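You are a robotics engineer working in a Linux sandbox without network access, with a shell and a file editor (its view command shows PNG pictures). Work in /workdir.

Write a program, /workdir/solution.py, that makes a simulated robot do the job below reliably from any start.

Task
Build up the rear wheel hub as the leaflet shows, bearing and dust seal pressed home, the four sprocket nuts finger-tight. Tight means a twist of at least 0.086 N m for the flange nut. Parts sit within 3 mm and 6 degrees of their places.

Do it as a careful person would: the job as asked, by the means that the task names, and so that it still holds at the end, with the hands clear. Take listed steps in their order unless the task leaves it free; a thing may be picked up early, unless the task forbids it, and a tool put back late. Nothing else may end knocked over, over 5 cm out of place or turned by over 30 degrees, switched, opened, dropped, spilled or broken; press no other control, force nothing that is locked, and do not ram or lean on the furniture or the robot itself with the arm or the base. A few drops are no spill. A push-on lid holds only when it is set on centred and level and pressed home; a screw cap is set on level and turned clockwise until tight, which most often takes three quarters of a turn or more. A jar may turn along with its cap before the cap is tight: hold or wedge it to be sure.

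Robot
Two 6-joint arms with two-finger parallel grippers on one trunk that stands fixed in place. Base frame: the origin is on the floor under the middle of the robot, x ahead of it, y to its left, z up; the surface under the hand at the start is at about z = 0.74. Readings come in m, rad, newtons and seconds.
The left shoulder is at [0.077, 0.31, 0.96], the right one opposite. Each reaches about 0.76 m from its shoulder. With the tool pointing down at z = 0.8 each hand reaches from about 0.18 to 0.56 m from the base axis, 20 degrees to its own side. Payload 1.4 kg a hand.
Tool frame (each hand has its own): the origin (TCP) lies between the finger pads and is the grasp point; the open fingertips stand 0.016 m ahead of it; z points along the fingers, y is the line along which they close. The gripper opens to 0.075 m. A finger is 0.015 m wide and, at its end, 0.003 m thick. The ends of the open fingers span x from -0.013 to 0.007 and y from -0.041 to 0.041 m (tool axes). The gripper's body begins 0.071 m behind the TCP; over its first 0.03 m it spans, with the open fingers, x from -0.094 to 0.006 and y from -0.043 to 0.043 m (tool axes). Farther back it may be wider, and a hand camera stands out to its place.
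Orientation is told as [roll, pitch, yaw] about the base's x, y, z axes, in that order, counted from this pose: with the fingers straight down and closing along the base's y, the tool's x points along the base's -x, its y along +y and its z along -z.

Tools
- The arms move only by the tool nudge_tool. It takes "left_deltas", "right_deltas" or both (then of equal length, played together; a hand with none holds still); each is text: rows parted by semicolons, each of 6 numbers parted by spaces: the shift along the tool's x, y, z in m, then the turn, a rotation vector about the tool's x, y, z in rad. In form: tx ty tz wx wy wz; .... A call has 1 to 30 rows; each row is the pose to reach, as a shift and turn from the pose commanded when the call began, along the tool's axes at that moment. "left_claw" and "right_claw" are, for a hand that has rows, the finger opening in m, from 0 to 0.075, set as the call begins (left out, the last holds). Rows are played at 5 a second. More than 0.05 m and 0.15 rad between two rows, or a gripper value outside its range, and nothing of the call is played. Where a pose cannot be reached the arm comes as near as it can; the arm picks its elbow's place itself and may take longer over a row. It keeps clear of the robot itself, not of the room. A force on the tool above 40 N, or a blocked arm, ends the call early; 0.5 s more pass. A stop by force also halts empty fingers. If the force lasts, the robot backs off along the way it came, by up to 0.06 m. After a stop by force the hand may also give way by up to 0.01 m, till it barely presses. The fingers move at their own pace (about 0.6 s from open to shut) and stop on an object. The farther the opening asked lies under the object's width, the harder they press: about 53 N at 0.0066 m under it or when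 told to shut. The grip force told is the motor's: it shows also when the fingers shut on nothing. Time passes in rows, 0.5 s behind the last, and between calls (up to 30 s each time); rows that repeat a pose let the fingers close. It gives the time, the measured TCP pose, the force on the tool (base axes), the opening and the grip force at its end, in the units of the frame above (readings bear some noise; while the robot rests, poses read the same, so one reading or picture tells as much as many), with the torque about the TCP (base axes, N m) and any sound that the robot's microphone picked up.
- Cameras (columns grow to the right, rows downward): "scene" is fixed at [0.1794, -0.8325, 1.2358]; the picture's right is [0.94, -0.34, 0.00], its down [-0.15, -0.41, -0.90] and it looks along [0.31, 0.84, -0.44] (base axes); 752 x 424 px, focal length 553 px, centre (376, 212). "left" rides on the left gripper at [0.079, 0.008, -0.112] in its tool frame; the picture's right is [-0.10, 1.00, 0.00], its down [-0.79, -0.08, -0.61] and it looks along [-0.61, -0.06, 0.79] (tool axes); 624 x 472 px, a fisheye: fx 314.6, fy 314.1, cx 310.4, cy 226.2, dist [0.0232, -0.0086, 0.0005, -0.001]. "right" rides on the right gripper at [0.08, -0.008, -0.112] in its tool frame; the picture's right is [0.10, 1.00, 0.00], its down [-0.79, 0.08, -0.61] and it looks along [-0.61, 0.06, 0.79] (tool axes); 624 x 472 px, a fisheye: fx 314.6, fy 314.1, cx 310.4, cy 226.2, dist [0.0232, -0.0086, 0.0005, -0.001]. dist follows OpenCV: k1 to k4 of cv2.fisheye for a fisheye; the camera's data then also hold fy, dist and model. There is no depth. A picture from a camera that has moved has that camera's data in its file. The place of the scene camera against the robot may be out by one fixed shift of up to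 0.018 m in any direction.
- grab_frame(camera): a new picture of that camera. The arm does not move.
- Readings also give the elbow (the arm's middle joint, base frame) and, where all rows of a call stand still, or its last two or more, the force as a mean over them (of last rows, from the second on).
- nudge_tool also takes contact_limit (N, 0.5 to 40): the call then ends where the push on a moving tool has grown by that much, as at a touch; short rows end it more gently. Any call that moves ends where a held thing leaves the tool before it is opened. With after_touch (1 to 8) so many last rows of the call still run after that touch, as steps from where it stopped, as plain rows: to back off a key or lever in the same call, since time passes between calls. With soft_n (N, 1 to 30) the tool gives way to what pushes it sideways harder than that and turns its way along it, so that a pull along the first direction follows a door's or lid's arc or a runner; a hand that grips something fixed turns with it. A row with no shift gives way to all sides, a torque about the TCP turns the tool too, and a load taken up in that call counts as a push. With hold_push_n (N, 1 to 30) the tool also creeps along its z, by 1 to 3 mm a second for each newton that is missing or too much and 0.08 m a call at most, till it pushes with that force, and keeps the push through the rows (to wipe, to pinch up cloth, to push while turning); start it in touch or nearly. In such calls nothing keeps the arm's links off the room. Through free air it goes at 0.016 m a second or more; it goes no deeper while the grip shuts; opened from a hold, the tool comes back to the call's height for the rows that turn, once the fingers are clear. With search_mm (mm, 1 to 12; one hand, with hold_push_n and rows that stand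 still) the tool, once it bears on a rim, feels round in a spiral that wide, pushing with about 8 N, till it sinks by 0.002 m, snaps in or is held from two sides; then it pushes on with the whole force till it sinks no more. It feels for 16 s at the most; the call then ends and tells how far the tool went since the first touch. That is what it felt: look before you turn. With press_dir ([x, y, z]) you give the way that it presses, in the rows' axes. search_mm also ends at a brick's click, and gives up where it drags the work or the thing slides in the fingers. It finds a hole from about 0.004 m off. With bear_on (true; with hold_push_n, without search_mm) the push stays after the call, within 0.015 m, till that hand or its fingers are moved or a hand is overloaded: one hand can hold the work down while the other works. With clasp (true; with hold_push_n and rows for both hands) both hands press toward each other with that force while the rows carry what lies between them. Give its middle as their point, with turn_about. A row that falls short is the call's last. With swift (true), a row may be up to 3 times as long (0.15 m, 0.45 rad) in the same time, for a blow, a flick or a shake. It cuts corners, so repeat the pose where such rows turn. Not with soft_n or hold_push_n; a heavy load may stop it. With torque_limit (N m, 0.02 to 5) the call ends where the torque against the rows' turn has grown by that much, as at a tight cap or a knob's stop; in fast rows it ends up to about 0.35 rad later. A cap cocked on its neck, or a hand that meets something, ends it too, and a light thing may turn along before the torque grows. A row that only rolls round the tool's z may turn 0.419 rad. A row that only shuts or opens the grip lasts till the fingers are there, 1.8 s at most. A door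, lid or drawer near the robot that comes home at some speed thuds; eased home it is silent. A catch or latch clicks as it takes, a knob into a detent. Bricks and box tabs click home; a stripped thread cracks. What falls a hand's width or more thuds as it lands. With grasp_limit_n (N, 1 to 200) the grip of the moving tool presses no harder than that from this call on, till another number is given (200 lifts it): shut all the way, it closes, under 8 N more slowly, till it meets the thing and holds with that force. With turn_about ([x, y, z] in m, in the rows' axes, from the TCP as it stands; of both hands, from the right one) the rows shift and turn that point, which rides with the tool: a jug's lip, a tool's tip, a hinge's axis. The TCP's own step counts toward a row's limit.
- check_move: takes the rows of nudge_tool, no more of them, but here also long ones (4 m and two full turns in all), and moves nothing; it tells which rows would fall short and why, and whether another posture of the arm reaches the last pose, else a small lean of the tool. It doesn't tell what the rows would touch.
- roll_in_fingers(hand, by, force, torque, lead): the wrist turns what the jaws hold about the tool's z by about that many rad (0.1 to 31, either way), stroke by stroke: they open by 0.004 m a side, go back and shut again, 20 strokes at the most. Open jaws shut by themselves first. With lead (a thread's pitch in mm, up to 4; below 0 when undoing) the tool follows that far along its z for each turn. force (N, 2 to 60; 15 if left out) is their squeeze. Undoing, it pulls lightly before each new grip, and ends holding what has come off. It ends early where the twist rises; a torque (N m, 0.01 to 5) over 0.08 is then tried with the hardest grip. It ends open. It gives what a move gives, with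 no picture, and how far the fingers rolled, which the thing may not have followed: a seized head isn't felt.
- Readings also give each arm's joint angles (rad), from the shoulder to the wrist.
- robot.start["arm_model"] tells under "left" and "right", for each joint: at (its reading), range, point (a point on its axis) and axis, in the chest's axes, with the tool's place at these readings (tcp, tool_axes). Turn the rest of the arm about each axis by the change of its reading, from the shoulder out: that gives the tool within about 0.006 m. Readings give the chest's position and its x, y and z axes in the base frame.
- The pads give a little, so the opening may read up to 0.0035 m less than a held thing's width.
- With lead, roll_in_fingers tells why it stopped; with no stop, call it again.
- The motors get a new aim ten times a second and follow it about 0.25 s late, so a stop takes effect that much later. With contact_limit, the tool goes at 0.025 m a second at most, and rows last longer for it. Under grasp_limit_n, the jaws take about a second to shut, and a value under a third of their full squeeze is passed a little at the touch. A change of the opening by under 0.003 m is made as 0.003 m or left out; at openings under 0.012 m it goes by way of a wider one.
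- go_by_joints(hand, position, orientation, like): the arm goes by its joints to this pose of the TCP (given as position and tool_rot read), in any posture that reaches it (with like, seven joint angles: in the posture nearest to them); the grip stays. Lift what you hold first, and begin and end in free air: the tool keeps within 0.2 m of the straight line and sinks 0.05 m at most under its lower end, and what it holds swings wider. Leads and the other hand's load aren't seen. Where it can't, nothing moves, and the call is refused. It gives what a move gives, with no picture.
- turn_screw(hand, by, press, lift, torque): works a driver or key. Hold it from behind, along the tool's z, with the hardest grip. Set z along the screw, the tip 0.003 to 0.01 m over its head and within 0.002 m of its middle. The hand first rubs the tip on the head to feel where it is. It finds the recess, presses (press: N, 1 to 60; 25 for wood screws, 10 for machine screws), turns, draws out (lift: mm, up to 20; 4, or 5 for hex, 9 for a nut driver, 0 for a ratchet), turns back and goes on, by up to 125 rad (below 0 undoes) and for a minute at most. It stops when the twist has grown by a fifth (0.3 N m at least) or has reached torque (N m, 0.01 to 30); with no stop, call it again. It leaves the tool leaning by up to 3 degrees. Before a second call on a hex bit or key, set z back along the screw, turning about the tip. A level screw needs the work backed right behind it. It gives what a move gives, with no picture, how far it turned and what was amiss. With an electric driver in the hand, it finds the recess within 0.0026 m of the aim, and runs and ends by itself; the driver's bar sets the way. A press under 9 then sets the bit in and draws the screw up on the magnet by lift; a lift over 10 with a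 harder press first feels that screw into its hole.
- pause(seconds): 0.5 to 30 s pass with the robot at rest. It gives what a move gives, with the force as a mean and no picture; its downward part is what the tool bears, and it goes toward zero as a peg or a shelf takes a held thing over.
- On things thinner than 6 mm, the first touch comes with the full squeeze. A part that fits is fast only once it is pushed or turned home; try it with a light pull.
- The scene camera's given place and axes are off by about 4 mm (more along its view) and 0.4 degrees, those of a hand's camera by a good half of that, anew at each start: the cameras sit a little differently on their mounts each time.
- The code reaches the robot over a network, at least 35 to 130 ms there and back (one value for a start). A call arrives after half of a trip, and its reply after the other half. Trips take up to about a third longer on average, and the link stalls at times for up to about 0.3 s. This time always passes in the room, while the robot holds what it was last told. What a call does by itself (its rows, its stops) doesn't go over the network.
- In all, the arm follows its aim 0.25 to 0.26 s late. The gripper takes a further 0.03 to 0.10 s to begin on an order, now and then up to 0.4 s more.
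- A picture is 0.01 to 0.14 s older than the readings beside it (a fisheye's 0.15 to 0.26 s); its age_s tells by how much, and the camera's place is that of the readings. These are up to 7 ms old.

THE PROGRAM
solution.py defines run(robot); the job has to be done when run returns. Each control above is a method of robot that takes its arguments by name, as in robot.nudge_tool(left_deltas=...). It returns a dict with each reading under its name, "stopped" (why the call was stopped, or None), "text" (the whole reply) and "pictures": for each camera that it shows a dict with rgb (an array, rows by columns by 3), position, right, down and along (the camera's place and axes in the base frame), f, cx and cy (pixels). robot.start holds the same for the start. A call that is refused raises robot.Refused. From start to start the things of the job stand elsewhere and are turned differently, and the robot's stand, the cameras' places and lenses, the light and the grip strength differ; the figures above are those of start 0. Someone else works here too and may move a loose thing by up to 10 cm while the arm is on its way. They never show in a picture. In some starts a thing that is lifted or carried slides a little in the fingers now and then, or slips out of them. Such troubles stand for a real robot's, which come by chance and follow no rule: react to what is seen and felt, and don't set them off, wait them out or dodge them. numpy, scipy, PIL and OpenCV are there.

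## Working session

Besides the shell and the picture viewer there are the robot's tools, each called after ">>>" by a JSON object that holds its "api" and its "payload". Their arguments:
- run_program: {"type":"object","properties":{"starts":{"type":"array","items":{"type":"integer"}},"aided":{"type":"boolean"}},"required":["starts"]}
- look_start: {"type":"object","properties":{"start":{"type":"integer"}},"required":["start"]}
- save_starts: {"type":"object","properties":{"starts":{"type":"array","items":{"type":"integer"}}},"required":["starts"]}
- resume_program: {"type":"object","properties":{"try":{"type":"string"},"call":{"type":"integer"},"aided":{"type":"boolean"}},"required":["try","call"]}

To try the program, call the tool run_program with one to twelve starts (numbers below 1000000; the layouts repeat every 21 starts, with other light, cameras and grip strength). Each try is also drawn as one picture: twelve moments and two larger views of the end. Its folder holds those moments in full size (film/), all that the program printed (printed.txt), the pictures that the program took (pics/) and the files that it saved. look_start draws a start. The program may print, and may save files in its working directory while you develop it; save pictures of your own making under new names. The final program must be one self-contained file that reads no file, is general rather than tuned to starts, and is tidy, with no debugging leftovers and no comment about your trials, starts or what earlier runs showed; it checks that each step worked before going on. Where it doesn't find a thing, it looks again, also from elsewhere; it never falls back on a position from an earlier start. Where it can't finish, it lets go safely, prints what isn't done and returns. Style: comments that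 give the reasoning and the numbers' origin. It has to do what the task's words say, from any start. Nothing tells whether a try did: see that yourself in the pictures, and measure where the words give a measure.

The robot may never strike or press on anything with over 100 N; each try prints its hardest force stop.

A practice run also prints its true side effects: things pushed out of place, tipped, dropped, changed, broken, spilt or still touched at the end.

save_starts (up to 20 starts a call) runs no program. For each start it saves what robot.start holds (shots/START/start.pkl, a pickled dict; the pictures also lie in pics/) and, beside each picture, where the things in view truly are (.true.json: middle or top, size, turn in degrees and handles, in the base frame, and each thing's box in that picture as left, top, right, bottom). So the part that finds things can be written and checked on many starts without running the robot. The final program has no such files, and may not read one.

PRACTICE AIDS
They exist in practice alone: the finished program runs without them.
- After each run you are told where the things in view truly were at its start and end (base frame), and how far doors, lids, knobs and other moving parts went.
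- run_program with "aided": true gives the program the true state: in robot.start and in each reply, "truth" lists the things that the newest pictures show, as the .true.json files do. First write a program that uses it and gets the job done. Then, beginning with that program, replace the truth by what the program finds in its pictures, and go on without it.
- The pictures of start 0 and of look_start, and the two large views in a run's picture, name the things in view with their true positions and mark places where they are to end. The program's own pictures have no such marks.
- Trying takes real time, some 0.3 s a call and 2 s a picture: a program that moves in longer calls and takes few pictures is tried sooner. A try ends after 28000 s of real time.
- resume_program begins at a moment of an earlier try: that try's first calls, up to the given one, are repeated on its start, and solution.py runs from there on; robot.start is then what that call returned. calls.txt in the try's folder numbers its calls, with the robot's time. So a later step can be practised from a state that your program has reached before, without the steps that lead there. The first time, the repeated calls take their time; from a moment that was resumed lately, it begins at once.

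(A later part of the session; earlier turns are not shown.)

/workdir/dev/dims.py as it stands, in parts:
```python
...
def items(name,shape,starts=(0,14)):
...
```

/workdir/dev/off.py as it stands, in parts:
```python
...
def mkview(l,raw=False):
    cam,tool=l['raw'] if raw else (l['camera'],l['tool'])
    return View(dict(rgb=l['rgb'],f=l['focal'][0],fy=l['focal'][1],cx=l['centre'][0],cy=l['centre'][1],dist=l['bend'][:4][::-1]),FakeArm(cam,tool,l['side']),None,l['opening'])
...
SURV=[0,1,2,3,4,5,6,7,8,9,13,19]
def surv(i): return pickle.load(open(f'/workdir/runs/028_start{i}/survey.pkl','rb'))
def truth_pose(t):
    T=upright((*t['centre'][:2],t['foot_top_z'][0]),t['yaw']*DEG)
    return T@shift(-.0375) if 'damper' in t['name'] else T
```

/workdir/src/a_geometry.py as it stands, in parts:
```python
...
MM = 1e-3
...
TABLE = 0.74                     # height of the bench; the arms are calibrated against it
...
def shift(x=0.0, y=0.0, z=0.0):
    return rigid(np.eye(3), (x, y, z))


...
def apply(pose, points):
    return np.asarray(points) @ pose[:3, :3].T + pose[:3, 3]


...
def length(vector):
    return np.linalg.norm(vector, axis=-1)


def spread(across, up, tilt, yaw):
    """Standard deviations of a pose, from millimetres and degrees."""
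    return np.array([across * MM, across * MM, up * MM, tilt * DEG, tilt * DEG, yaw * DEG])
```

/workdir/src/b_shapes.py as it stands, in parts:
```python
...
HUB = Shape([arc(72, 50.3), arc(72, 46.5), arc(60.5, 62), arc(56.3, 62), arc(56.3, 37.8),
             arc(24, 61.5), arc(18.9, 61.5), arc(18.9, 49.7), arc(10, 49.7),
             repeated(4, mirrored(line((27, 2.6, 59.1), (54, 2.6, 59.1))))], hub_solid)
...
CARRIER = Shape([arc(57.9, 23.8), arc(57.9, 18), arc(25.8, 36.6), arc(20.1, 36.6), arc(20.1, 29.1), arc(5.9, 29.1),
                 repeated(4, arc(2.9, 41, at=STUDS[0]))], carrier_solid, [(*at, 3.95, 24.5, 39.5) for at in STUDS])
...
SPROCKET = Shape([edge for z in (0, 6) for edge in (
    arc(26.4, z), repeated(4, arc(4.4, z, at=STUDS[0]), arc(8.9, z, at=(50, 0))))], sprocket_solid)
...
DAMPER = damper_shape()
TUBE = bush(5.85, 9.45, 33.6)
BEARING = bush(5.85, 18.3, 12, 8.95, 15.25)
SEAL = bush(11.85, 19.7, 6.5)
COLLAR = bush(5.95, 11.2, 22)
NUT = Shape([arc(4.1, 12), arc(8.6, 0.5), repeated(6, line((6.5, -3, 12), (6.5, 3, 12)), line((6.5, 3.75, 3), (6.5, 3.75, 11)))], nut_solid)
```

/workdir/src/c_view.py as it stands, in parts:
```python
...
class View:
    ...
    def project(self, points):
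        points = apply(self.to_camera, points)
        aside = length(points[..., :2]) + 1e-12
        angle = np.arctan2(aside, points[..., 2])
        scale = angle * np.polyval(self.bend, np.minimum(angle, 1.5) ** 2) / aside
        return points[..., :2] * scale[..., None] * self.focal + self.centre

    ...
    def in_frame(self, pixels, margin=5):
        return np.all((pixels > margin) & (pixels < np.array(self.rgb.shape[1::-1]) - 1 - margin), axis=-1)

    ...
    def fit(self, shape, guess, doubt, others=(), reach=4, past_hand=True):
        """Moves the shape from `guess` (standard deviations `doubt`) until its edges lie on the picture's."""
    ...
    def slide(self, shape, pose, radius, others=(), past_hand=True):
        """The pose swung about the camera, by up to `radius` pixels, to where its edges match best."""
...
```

View /workdir/v/m.png

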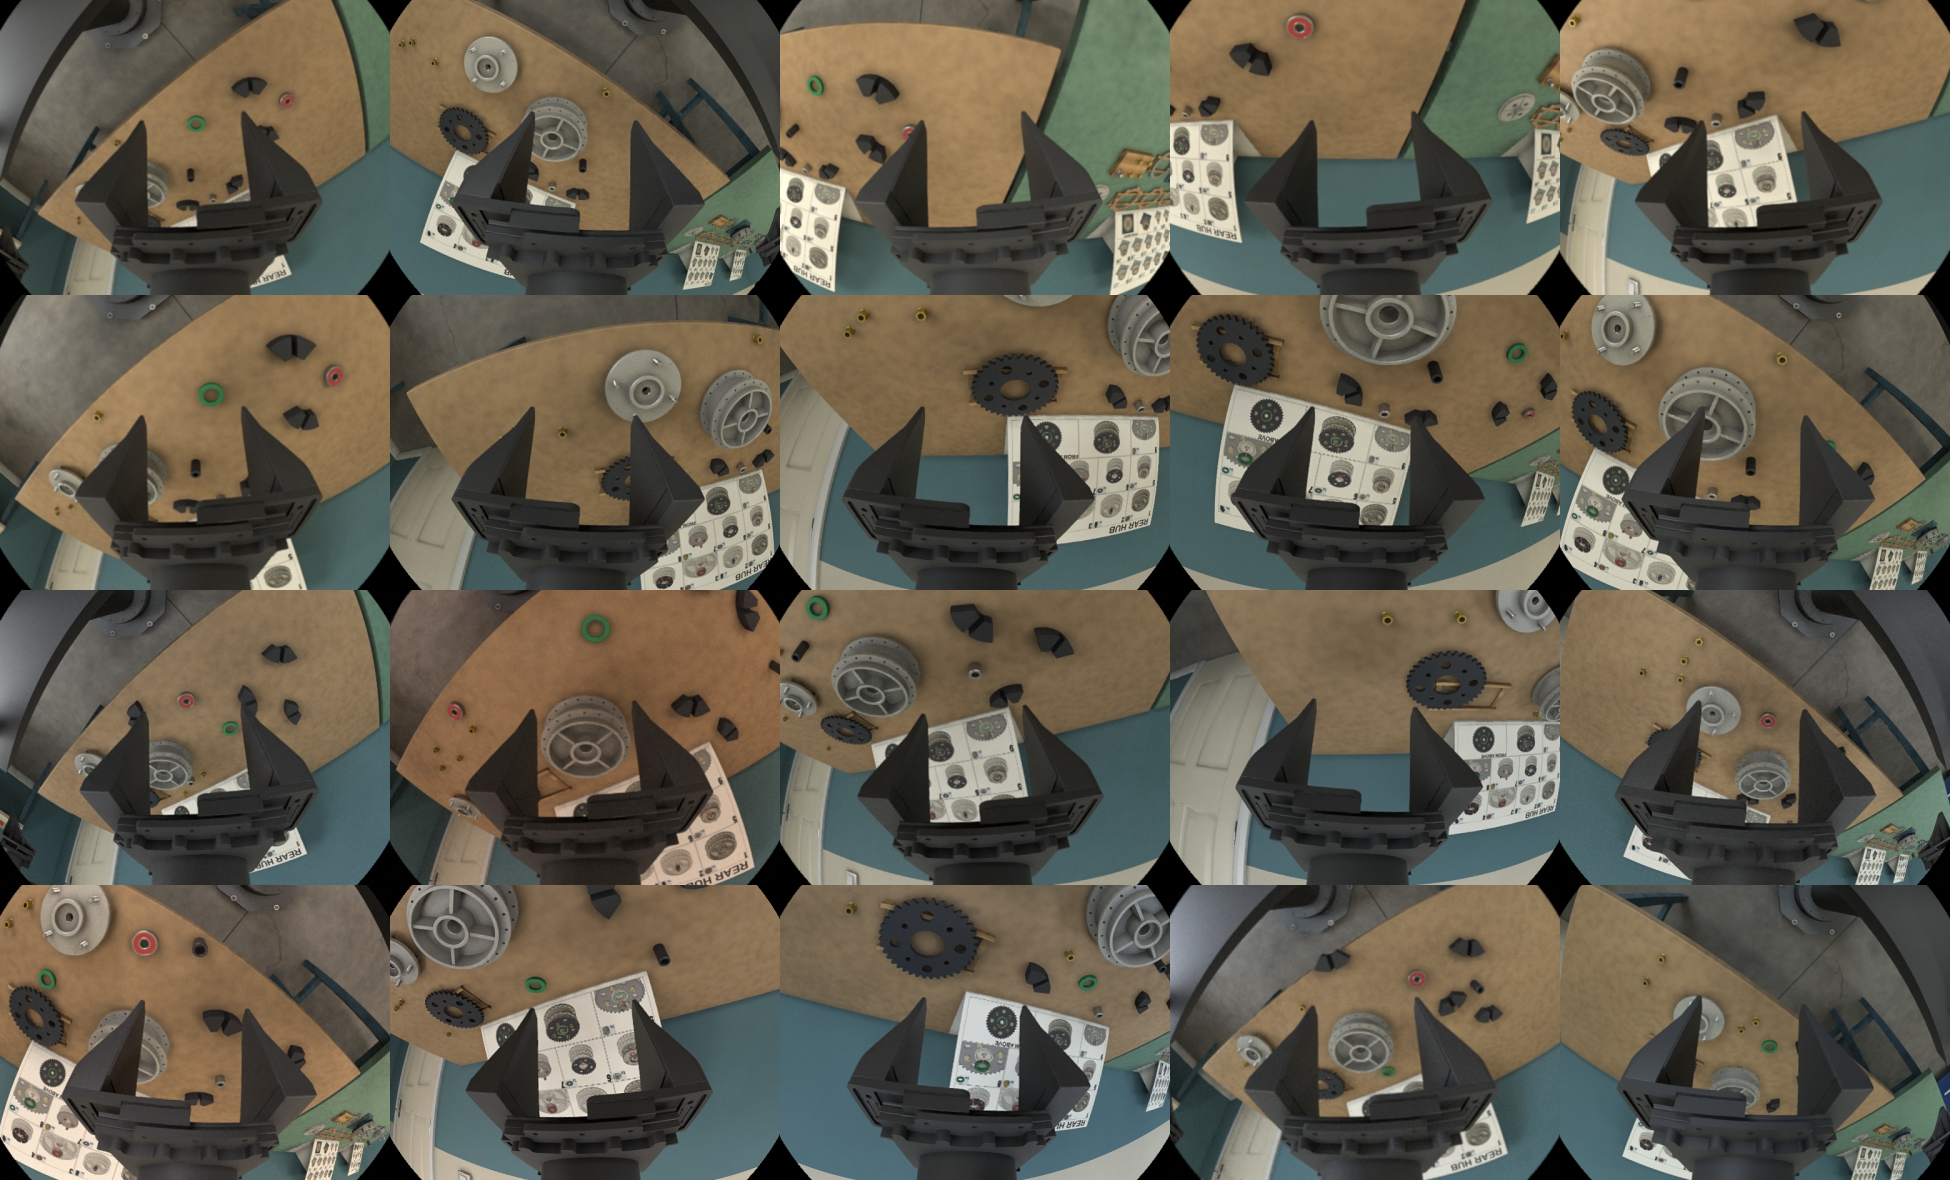

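```bash
cd /workdir/dev; cat > col.py <<'E'
from off import *
def logc(im): 
    L=np.log(im+4); return np.stack([L[...,0]-L[...,1],L[...,2]-L[...,1],L[...,1]],-1)
out={}
ring=lambda r,z,a0=0,a1=6.28:np.array([(r*np.cos(a),r*np.sin(a),z) for a in np.linspace(a0,a1,16)])*MM
S={'hub':np.r_[ring(58.4,62),ring(21.5,61.5)],'carrier':ring(50,24),'chain':ring(63,6),'damper':np.r_[ring(40,22,.2,.6),ring(40,22,-.6,-.2)],'tube':ring(7.6,33.6),'bearing':ring(12,12),'seal':ring(16,6.5),'collar':ring(8.6,22),'nut':np.r_[ring(5.5,12),ring(0,6)]}
SH=dict(hub=HUB,carrier=CARRIER,chain=SPROCKET,damper=DAMPER,tube=TUBE,bearing=BEARING,seal=SEAL,collar=COLLAR,nut=NUT)
W=[]
for i in SURV:
    D=surv(i)
    for l in D['views'][2:]:
        v=mkview(l); c=logc(v.image); warm=(c[...,0]>.12)&(c[...,1]<-.15)&(c[...,2]>3.7); w=np.median(c[warm],0); W.append(w); rel=c-w
        h=[t for L in D['views'] for t in L['truth'] if 'hub' in t['name'] and 'leaf' not in t['name']][0]; d=D['hub'][:3,3]-truth_pose(h)[:3,3]
        X=np.array([(x,y,TABLE) for x in np.arange(.42,.66,.01) for y in np.arange(-.5,.45,.01)]); X=X[[min(length(x[:2]-t['centre'][:2])-t['size'][1]*.5 for t in l['truth'])>.07 for x in X]]; p=v.project(X); ok=v.in_frame(p)&(p[:,1]<170)&(abs(p[:,0]-312)<230); p=p[ok].astype(int); out.setdefault('wood',[]).append(rel[p[:,1],p[:,0]])
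        for t in l['truth']:
            k=[k for k in S if k in t['name'] and 'leaf' not in t['name']]
            if not k: continue
            k=k[0]; P=shift(*d)@truth_pose(t); p=v.project(P[:3,3])
            if not v.in_frame(p,30) or p[1]>175 or length(P[:3,3]-v.eye)>.4: continue
            f=v.fit(SH[k],v.slide(SH[k],P,10),spread(5,2,.5,3))
            if f.match<.55: continue
            p=v.project(apply(f.pose,S[k])); p=np.round(p[v.in_frame(p)]).astype(int); out.setdefault(k,[]).append(rel[p[:,1],p[:,0]])
print('wood abs',np.percentile(W,[0,50,100],axis=0).round(2).tolist())
for k,L in out.items(): X=np.vstack(L); print(k,len(L),*['%s %s'%(n,np.percentile(X[:,j],[1,10,50,90,99]).round(2)) for j,n in enumerate(('rg','bg','l'))])
E
python col.py
```

```text
wood abs [[0.13, -0.37, 3.78], [0.17, -0.29, 4.7], [0.3, -0.22, 4.9]]
wood 96 rg [-0.11 -0.02  0.    0.01  0.02] bg [-0.03 -0.01 -0.    0.03  0.11] l [-0.15 -0.08  0.01  0.09  0.83]
damper 72 rg [-0.3  -0.21 -0.18 -0.16 -0.14] bg [0.23 0.26 0.28 0.3  0.41] l [-0.87 -0.83 -0.75 -0.67  0.13]
tube 21 rg [-0.29 -0.22 -0.18 -0.12 -0.08] bg [0.17 0.21 0.28 0.33 0.46] l [-0.94 -0.81 -0.66 -0.46 -0.05]
seal 23 rg [-0.92 -0.89 -0.84 -0.78 -0.67] bg [-0.15 -0.14 -0.12 -0.09  0.01] l [-0.09 -0.06  0.02  0.1   0.83]
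hub 21 rg [-0.19 -0.18 -0.17 -0.16 -0.13] bg [0.19 0.21 0.22 0.24 0.25] l [-0.56  0.2   0.3   0.37  0.41]
nut 57 rg [-0.07 -0.06 -0.03  0.03  0.08] bg [-0.68 -0.34 -0.22 -0.14  0.09] l [-1.21 -0.92  0.    0.19  0.34]
bearing 20 rg [0.58 0.66 0.75 0.82 0.87] bg [0.15 0.17 0.2  0.23 0.35] l [-0.84 -0.78 -0.62 -0.54 -0.13]
carrier 21 rg [-0.19 -0.18 -0.17 -0.16 -0.14] bg [0.18 0.21 0.22 0.23 0.27] l [-0.75  0.06  0.25  0.32  0.37]
chain 23 rg [-0.26 -0.24 -0.21 -0.19 -0.16] bg [0.28 0.3  0.32 0.34 0.36] l [-0.83 -0.77 -0.7  -0.61 -0.58]
collar 12 rg [-0.27 -0.23 -0.16 -0.14 -0.14] bg [0.19 0.19 0.22 0.3  0.35] l [-0.02  0.01  0.1   0.23  0.96]
```

```bash
cd /workdir; ls; ls src dev runs; wc -l src/* dev/*.py
```

```text
__pycache__
an1.py
crop.py
dev
mont.py
pics
runs
shots
solution.py
src
start0
v
dev:
base.py
cal.py
cal_arm.py
cal_arm2.py
cal_arm3.py
cal_car.py
cal_dam.py
cal_fing.py
cal_hub.py
col.py
dims.py
e2.py
e3.py
e4.py
e5.py
far.py
mk.sh
off.py
plotlay.py
x1.py
x10.py
x11.py
x12.py
x13.py
x14.py
x2.py
x3.py
x4.py
x5.py
x6.py
x7.py
x8.py
x9.py
xlib.py
xman.py
xnut.py

runs:
002_start1
003_start0
004_start0
005_start0
006_start0
007_start1
007_start14
007_start7
008_start1
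008_start7
008_start9
009_start5
010_start0
010_start14
011_start14
012_start19
013_start19
014_start19
015_start19
016_start19
017_start19
018_start19
019_start19
020_start19
021_start19
022_start19
023_start19
024_start19
025_start19
026_start19
027_start19
028_start0
028_start1
028_start13
028_start19
028_start2
028_start3
028_start4
028_start5
028_start6
028_start7
028_start8
028_start9

src:
a_geometry.py
b_shapes.py
c_view.py
d_arm.py
    82 src/a_geometry.py
   151 src/b_shapes.py
   142 src/c_view.py
   193 src/d_arm.py
    78 dev/base.py
   129 dev/cal.py
    22 dev/cal_arm.py
    17 dev/cal_arm2.py
    29 dev/cal_arm3.py
    21 dev/cal_car.py
    36 dev/cal_dam.py
    39 dev/cal_fing.py
    14 dev/cal_hub.py
    24 dev/col.py
    45 dev/dims.py
    35 dev/e2.py
    39 dev/e3.py
    19 dev/e4.py
     9 dev/e5.py
     8 dev/far.py
    19 dev/off.py
    16 dev/plotlay.py
    20 dev/x1.py
    20 dev/x10.py
     8 dev/x11.py
    13 dev/x12.py
    31 dev/x13.py
    23 dev/x14.py
    19 dev/x2.py
    25 dev/x3.py
    12 dev/x4.py
    29 dev/x5.py
    15 dev/x6.py
    14 dev/x7.py
    18 dev/x8.py
    21 dev/x9.py
    60 dev/xlib.py
   162 dev/xman.py
     3 dev/xnut.py
  1660 total
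```

```bash
cd /workdir; cat src/a_geometry.py src/b_shapes.py
```

```text
"""Builds up the rear wheel hub as its leaflet shows."""
import itertools

import cv2
import numpy as np
from scipy.spatial.transform import Rotation

MM = 1e-3
DEG = np.pi / 180
TABLE = 0.74                     # height of the bench; the arms are calibrated against it
UP = np.array([0.0, 0.0, 1.0])
DOWNWARD = np.diag([-1.0, 1.0, -1.0])    # the tool's axes at roll = pitch = yaw = 0


# ---------------------------------------------------------------- poses (4 x 4 matrices)

def rigid(rotation, position=(0, 0, 0)):
    pose = np.eye(4)
    pose[:3, :3], pose[:3, 3] = rotation, position
    return pose


def shift(x=0.0, y=0.0, z=0.0):
    return rigid(np.eye(3), (x, y, z))


def turn(x=0.0, y=0.0, z=0.0):
    return rigid(Rotation.from_rotvec([x, y, z]).as_matrix())


def upright(position, yaw=0.0):
    return shift(*position) @ turn(z=yaw)


def tool_pose(position, yaw, lean=0.0):
    """The fingers point down, swung forward by `lean` toward the heading `yaw`."""
    return upright(position, yaw) @ turn(y=-lean) @ rigid(DOWNWARD)


def inverse(pose):
    return np.linalg.inv(pose)


def apply(pose, points):
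    return np.asarray(points) @ pose[:3, :3].T + pose[:3, 3]


def moved(pose, step):
    """The pose shifted by step[:3] and turned about its own origin by step[3:], in outer axes."""
    return rigid(turn(*step[3:])[:3, :3] @ pose[:3, :3], pose[:3, 3] + step[:3])


def offset(start, end):
    """The step with which `moved` takes start to end; also for stacks of poses."""
    rotation = end[..., :3, :3] @ np.swapaxes(start[..., :3, :3], -1, -2)
    return np.concatenate([end[..., :3, 3] - start[..., :3, 3], Rotation.from_matrix(rotation).as_rotvec()], -1)


def heading(vector):
    return np.arctan2(vector[1], vector[0])


def yaw_of(pose):
    return heading(pose[:3, 0])


def tilt_of(pose):
    return np.arccos(np.clip(pose[2, 2], -1, 1))


def wrapped(angle, period=2 * np.pi):
    return (angle + period / 2) % period - period / 2


def length(vector):
    return np.linalg.norm(vector, axis=-1)


def spread(across, up, tilt, yaw):
    """Standard deviations of a pose, from millimetres and degrees."""
    return np.array([across * MM, across * MM, up * MM, tilt * DEG, tilt * DEG, yaw * DEG])


# ---------------------------------------------------------------- shapes
# Dimensions are in millimetres, measured on the parts; z counts from a part's foot.

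def arc(radius, z, start=0.0, end=2 * np.pi, at=(0, 0)):
    """Points about 2 mm apart on a level arc, each with the step to the next one."""
    count = max(int(abs(end - start) * max(radius / 2, 3.5)), 2)
    angle = start + (end - start) * (np.arange(count) + 0.5) / count
    cos, sin, pace = np.cos(angle), np.sin(angle), radius * (end - start) / count
    return np.c_[at[0] + radius * cos, at[1] + radius * sin, np.full(count, z), -sin * pace, cos * pace, 0 * cos]


def line(start, end):
    start, run = np.array(start, float), np.subtract(end, start)
    count = max(int(length(run) / 1.5), 2)
    return np.c_[start + run * (np.arange(count)[:, None] + 0.5) / count, np.tile(run / count, (count, 1))]


def mirrored(*edges):
    edges = np.vstack(edges)
    return np.vstack([edges, edges * [1, -1, 1, 1, -1, 1]])


def repeated(times, *edges):
    edges = np.vstack(edges).reshape(-1, 3)
    return np.vstack([apply(turn(z=2 * np.pi * k / times), edges).reshape(-1, 6) for k in range(times)])


def within(value, low, high):
    # The margin keeps an edge from being hidden by the faces that meet in it.
    return (value > low + 0.25) & (value < high - 0.25)


def rings(x, y, z, *sections):
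    """Whether points lie in any of the rings (inner radius, outer radius, bottom, top)."""
    radius = np.hypot(x, y)
    return np.any([within(radius, a, b) & within(z, c, d) for a, b, c, d in sections], axis=0)


def folded(x, y):
    """Maps a shape with the symmetry of a square onto its first eighth."""
    return np.maximum(abs(x), abs(y)), np.minimum(abs(x), abs(y))


class Shape:
    """Sharp edges, upright cylinders (x, y, radius, bottom, top) and a test for `inside`."""

    def __init__(self, edges, solid, barrels=()):
        self.edges, self.solid, self.barrels = np.vstack(edges) * MM, solid, barrels
        self.radius = length(self.edges[:, :2]).max()
        self.height = self.edges[:, 2].max()

    def contains(self, points):
        return self.solid(*np.moveaxis(points / MM, -1, 0))

    def outline(self, eye):
        """The sharp edges and, as seen from `eye`, the flanks of the cylinders."""
        edges = [self.edges]
        for x, y, radius, low, high in self.barrels:
            toward = eye[:2] / MM - (x, y)
            half = np.arccos(min(radius / length(toward), 1))
            for angle in heading(toward) + np.array([-half, half]):
                foot = x + radius * np.cos(angle), y + radius * np.sin(angle)
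                edges.append(line((*foot, low), (*foot, high)) * MM)
        return np.vstack(edges)


def fingers(opening):
    """Both fingers in the tool's frame: wedges with a straight front and a slanting back."""
    half = opening / MM / 2
    corners = [(6, half + 2.9, 16), (6, half + 7.64, -10.7), (6, half + 15.2, -29)]
    edges = mirrored(line(*corners[:2]), line(*corners[1:]), line((-6.45, half, 16), (-37.3, half + 1.33, -19)),
                     line((4, half, 16), (-5.5, half, 16)), line((6, half + 0.5, 16), (6, half + 2, 16)))
    return Shape([edges], lambda x, y, z: np.zeros(x.shape, bool))


def hand(opening):
    """The fingers and the rail above them, a little oversize, as something that hides other things."""
    def solid(x, y, z):
        rise, out = 16 - z, abs(y) - opening / MM / 2
        thick = np.maximum(3.9 + 0.18 * rise, -2.4 + 0.42 * rise)
        finger = (rise > -0.7) & (x < 6.8) & (x > -7.5 - 0.95 * rise) & (out > -0.7) & (out < thick)
        return finger | ((rise > 56) & (x < 7) & (x > -100) & (out < 25))
    return Shape([line((0, 0, -60), (0, 0, 16))], solid)


def hub_solid(x, y, z):
    rib = (folded(x, y)[1] < 2.35) & rings(x, y, z, (19, 60, 0, 59.1))
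    return rib | rings(x, y, z, (56.3, 60.5, 0, 62), (10, 60, 0, 37.8), (57, 72, 46.5, 50.3), (57, 72, 4, 8),
                       (18.9, 24, 0, 61.5), (10, 24, 0, 49.7))


HUB = Shape([arc(72, 50.3), arc(72, 46.5), arc(60.5, 62), arc(56.3, 62), arc(56.3, 37.8),
             arc(24, 61.5), arc(18.9, 61.5), arc(18.9, 49.7), arc(10, 49.7),
             repeated(4, mirrored(line((27, 2.6, 59.1), (54, 2.6, 59.1))))], hub_solid)

STUD = 45 / np.sqrt(2)
STUDS = [(STUD, STUD), (-STUD, STUD), (-STUD, -STUD), (STUD, -STUD)]


def carrier_solid(x, y, z):
    stud = rings(abs(x) - STUD, abs(y) - STUD, z, (-1, 4, 19, 40))
    return stud | rings(x, y, z, (5.9, 58, 18, 23.8), (20.1, 25.8, 19, 36.6), (5.9, 25, 19, 29.1))


CARRIER = Shape([arc(57.9, 23.8), arc(57.9, 18), arc(25.8, 36.6), arc(20.1, 36.6), arc(20.1, 29.1), arc(5.9, 29.1),
                 repeated(4, arc(2.9, 41, at=STUDS[0]))], carrier_solid, [(*at, 3.95, 24.5, 39.5) for at in STUDS])


def sprocket_solid(x, y, z):
    x, y = folded(x, y)
    return rings(x, y, z, (26.4, 71, 0, 6)) & (np.hypot(x - 50, y) > 9.1) & (np.hypot(x - STUD, y - STUD) > 4.6)


SPROCKET = Shape([edge for z in (0, 6) for edge in (
    arc(26.4, z), repeated(4, arc(4.4, z, at=STUDS[0]), arc(8.9, z, at=(50, 0))))], sprocket_solid)


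def damper_shape():
    """Two lobes on a thin bridge, about the axis of the hub that they fit; x runs through the slot."""
    inner, outer, slot, end, top = 24.5, 55.5, 4.5, 3.0, 22
    span = {r: (np.arcsin(slot / r), np.pi / 4 - np.arcsin(end / r)) for r in (inner, outer)}
    corner = lambda r, k, z: (r * np.cos(span[r][k]), r * np.sin(span[r][k]), z)
    edges = [line(corner(inner, 0, top), corner(outer, 0, top))]
    for z in (0, top):
        edges += [arc(inner, z, *span[inner]), arc(outer, z, *span[outer]), line(corner(inner, 1, z), corner(outer, 1, z))]
    edges += [line(corner(r, k, 3), corner(r, k, top)) for r in span for k in (0, 1)]

    def solid(x, y, z):
        return rings(x, y, z, (inner, outer, 0, top)) & ((x - abs(y)) / np.sqrt(2) > end + 0.3) & ((abs(y) > slot + 0.3) | (z < 2))
    return Shape([mirrored(*edges)], solid)


def bush(inner, outer, top, *marks):
    """A plain ring; `marks` are the radii of further circles on its top."""
    return Shape([arc(r, z) for r in (inner, outer) for z in (0, top)] + [arc(r, top) for r in marks],
                 lambda x, y, z: rings(x, y, z, (inner, outer, 0, top)), [(0, 0, outer, 0, top)])


def nut_solid(x, y, z):
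    flat = np.hypot(x, y) * np.cos(wrapped(np.arctan2(y, x), np.pi / 3))
    return ((flat < 6.25) & rings(x, y, z, (4.1, 9, 0, 12))) | rings(x, y, z, (4.1, 8.6, 0, 1.2))


DAMPER = damper_shape()
TUBE = bush(5.85, 9.45, 33.6)
BEARING = bush(5.85, 18.3, 12, 8.95, 15.25)
SEAL = bush(11.85, 19.7, 6.5)
COLLAR = bush(5.95, 11.2, 22)
NUT = Shape([arc(4.1, 12), arc(8.6, 0.5), repeated(6, line((6.5, -3, 12), (6.5, 3, 12)), line((6.5, 3.75, 3), (6.5, 3.75, 11)))], nut_solid)
```

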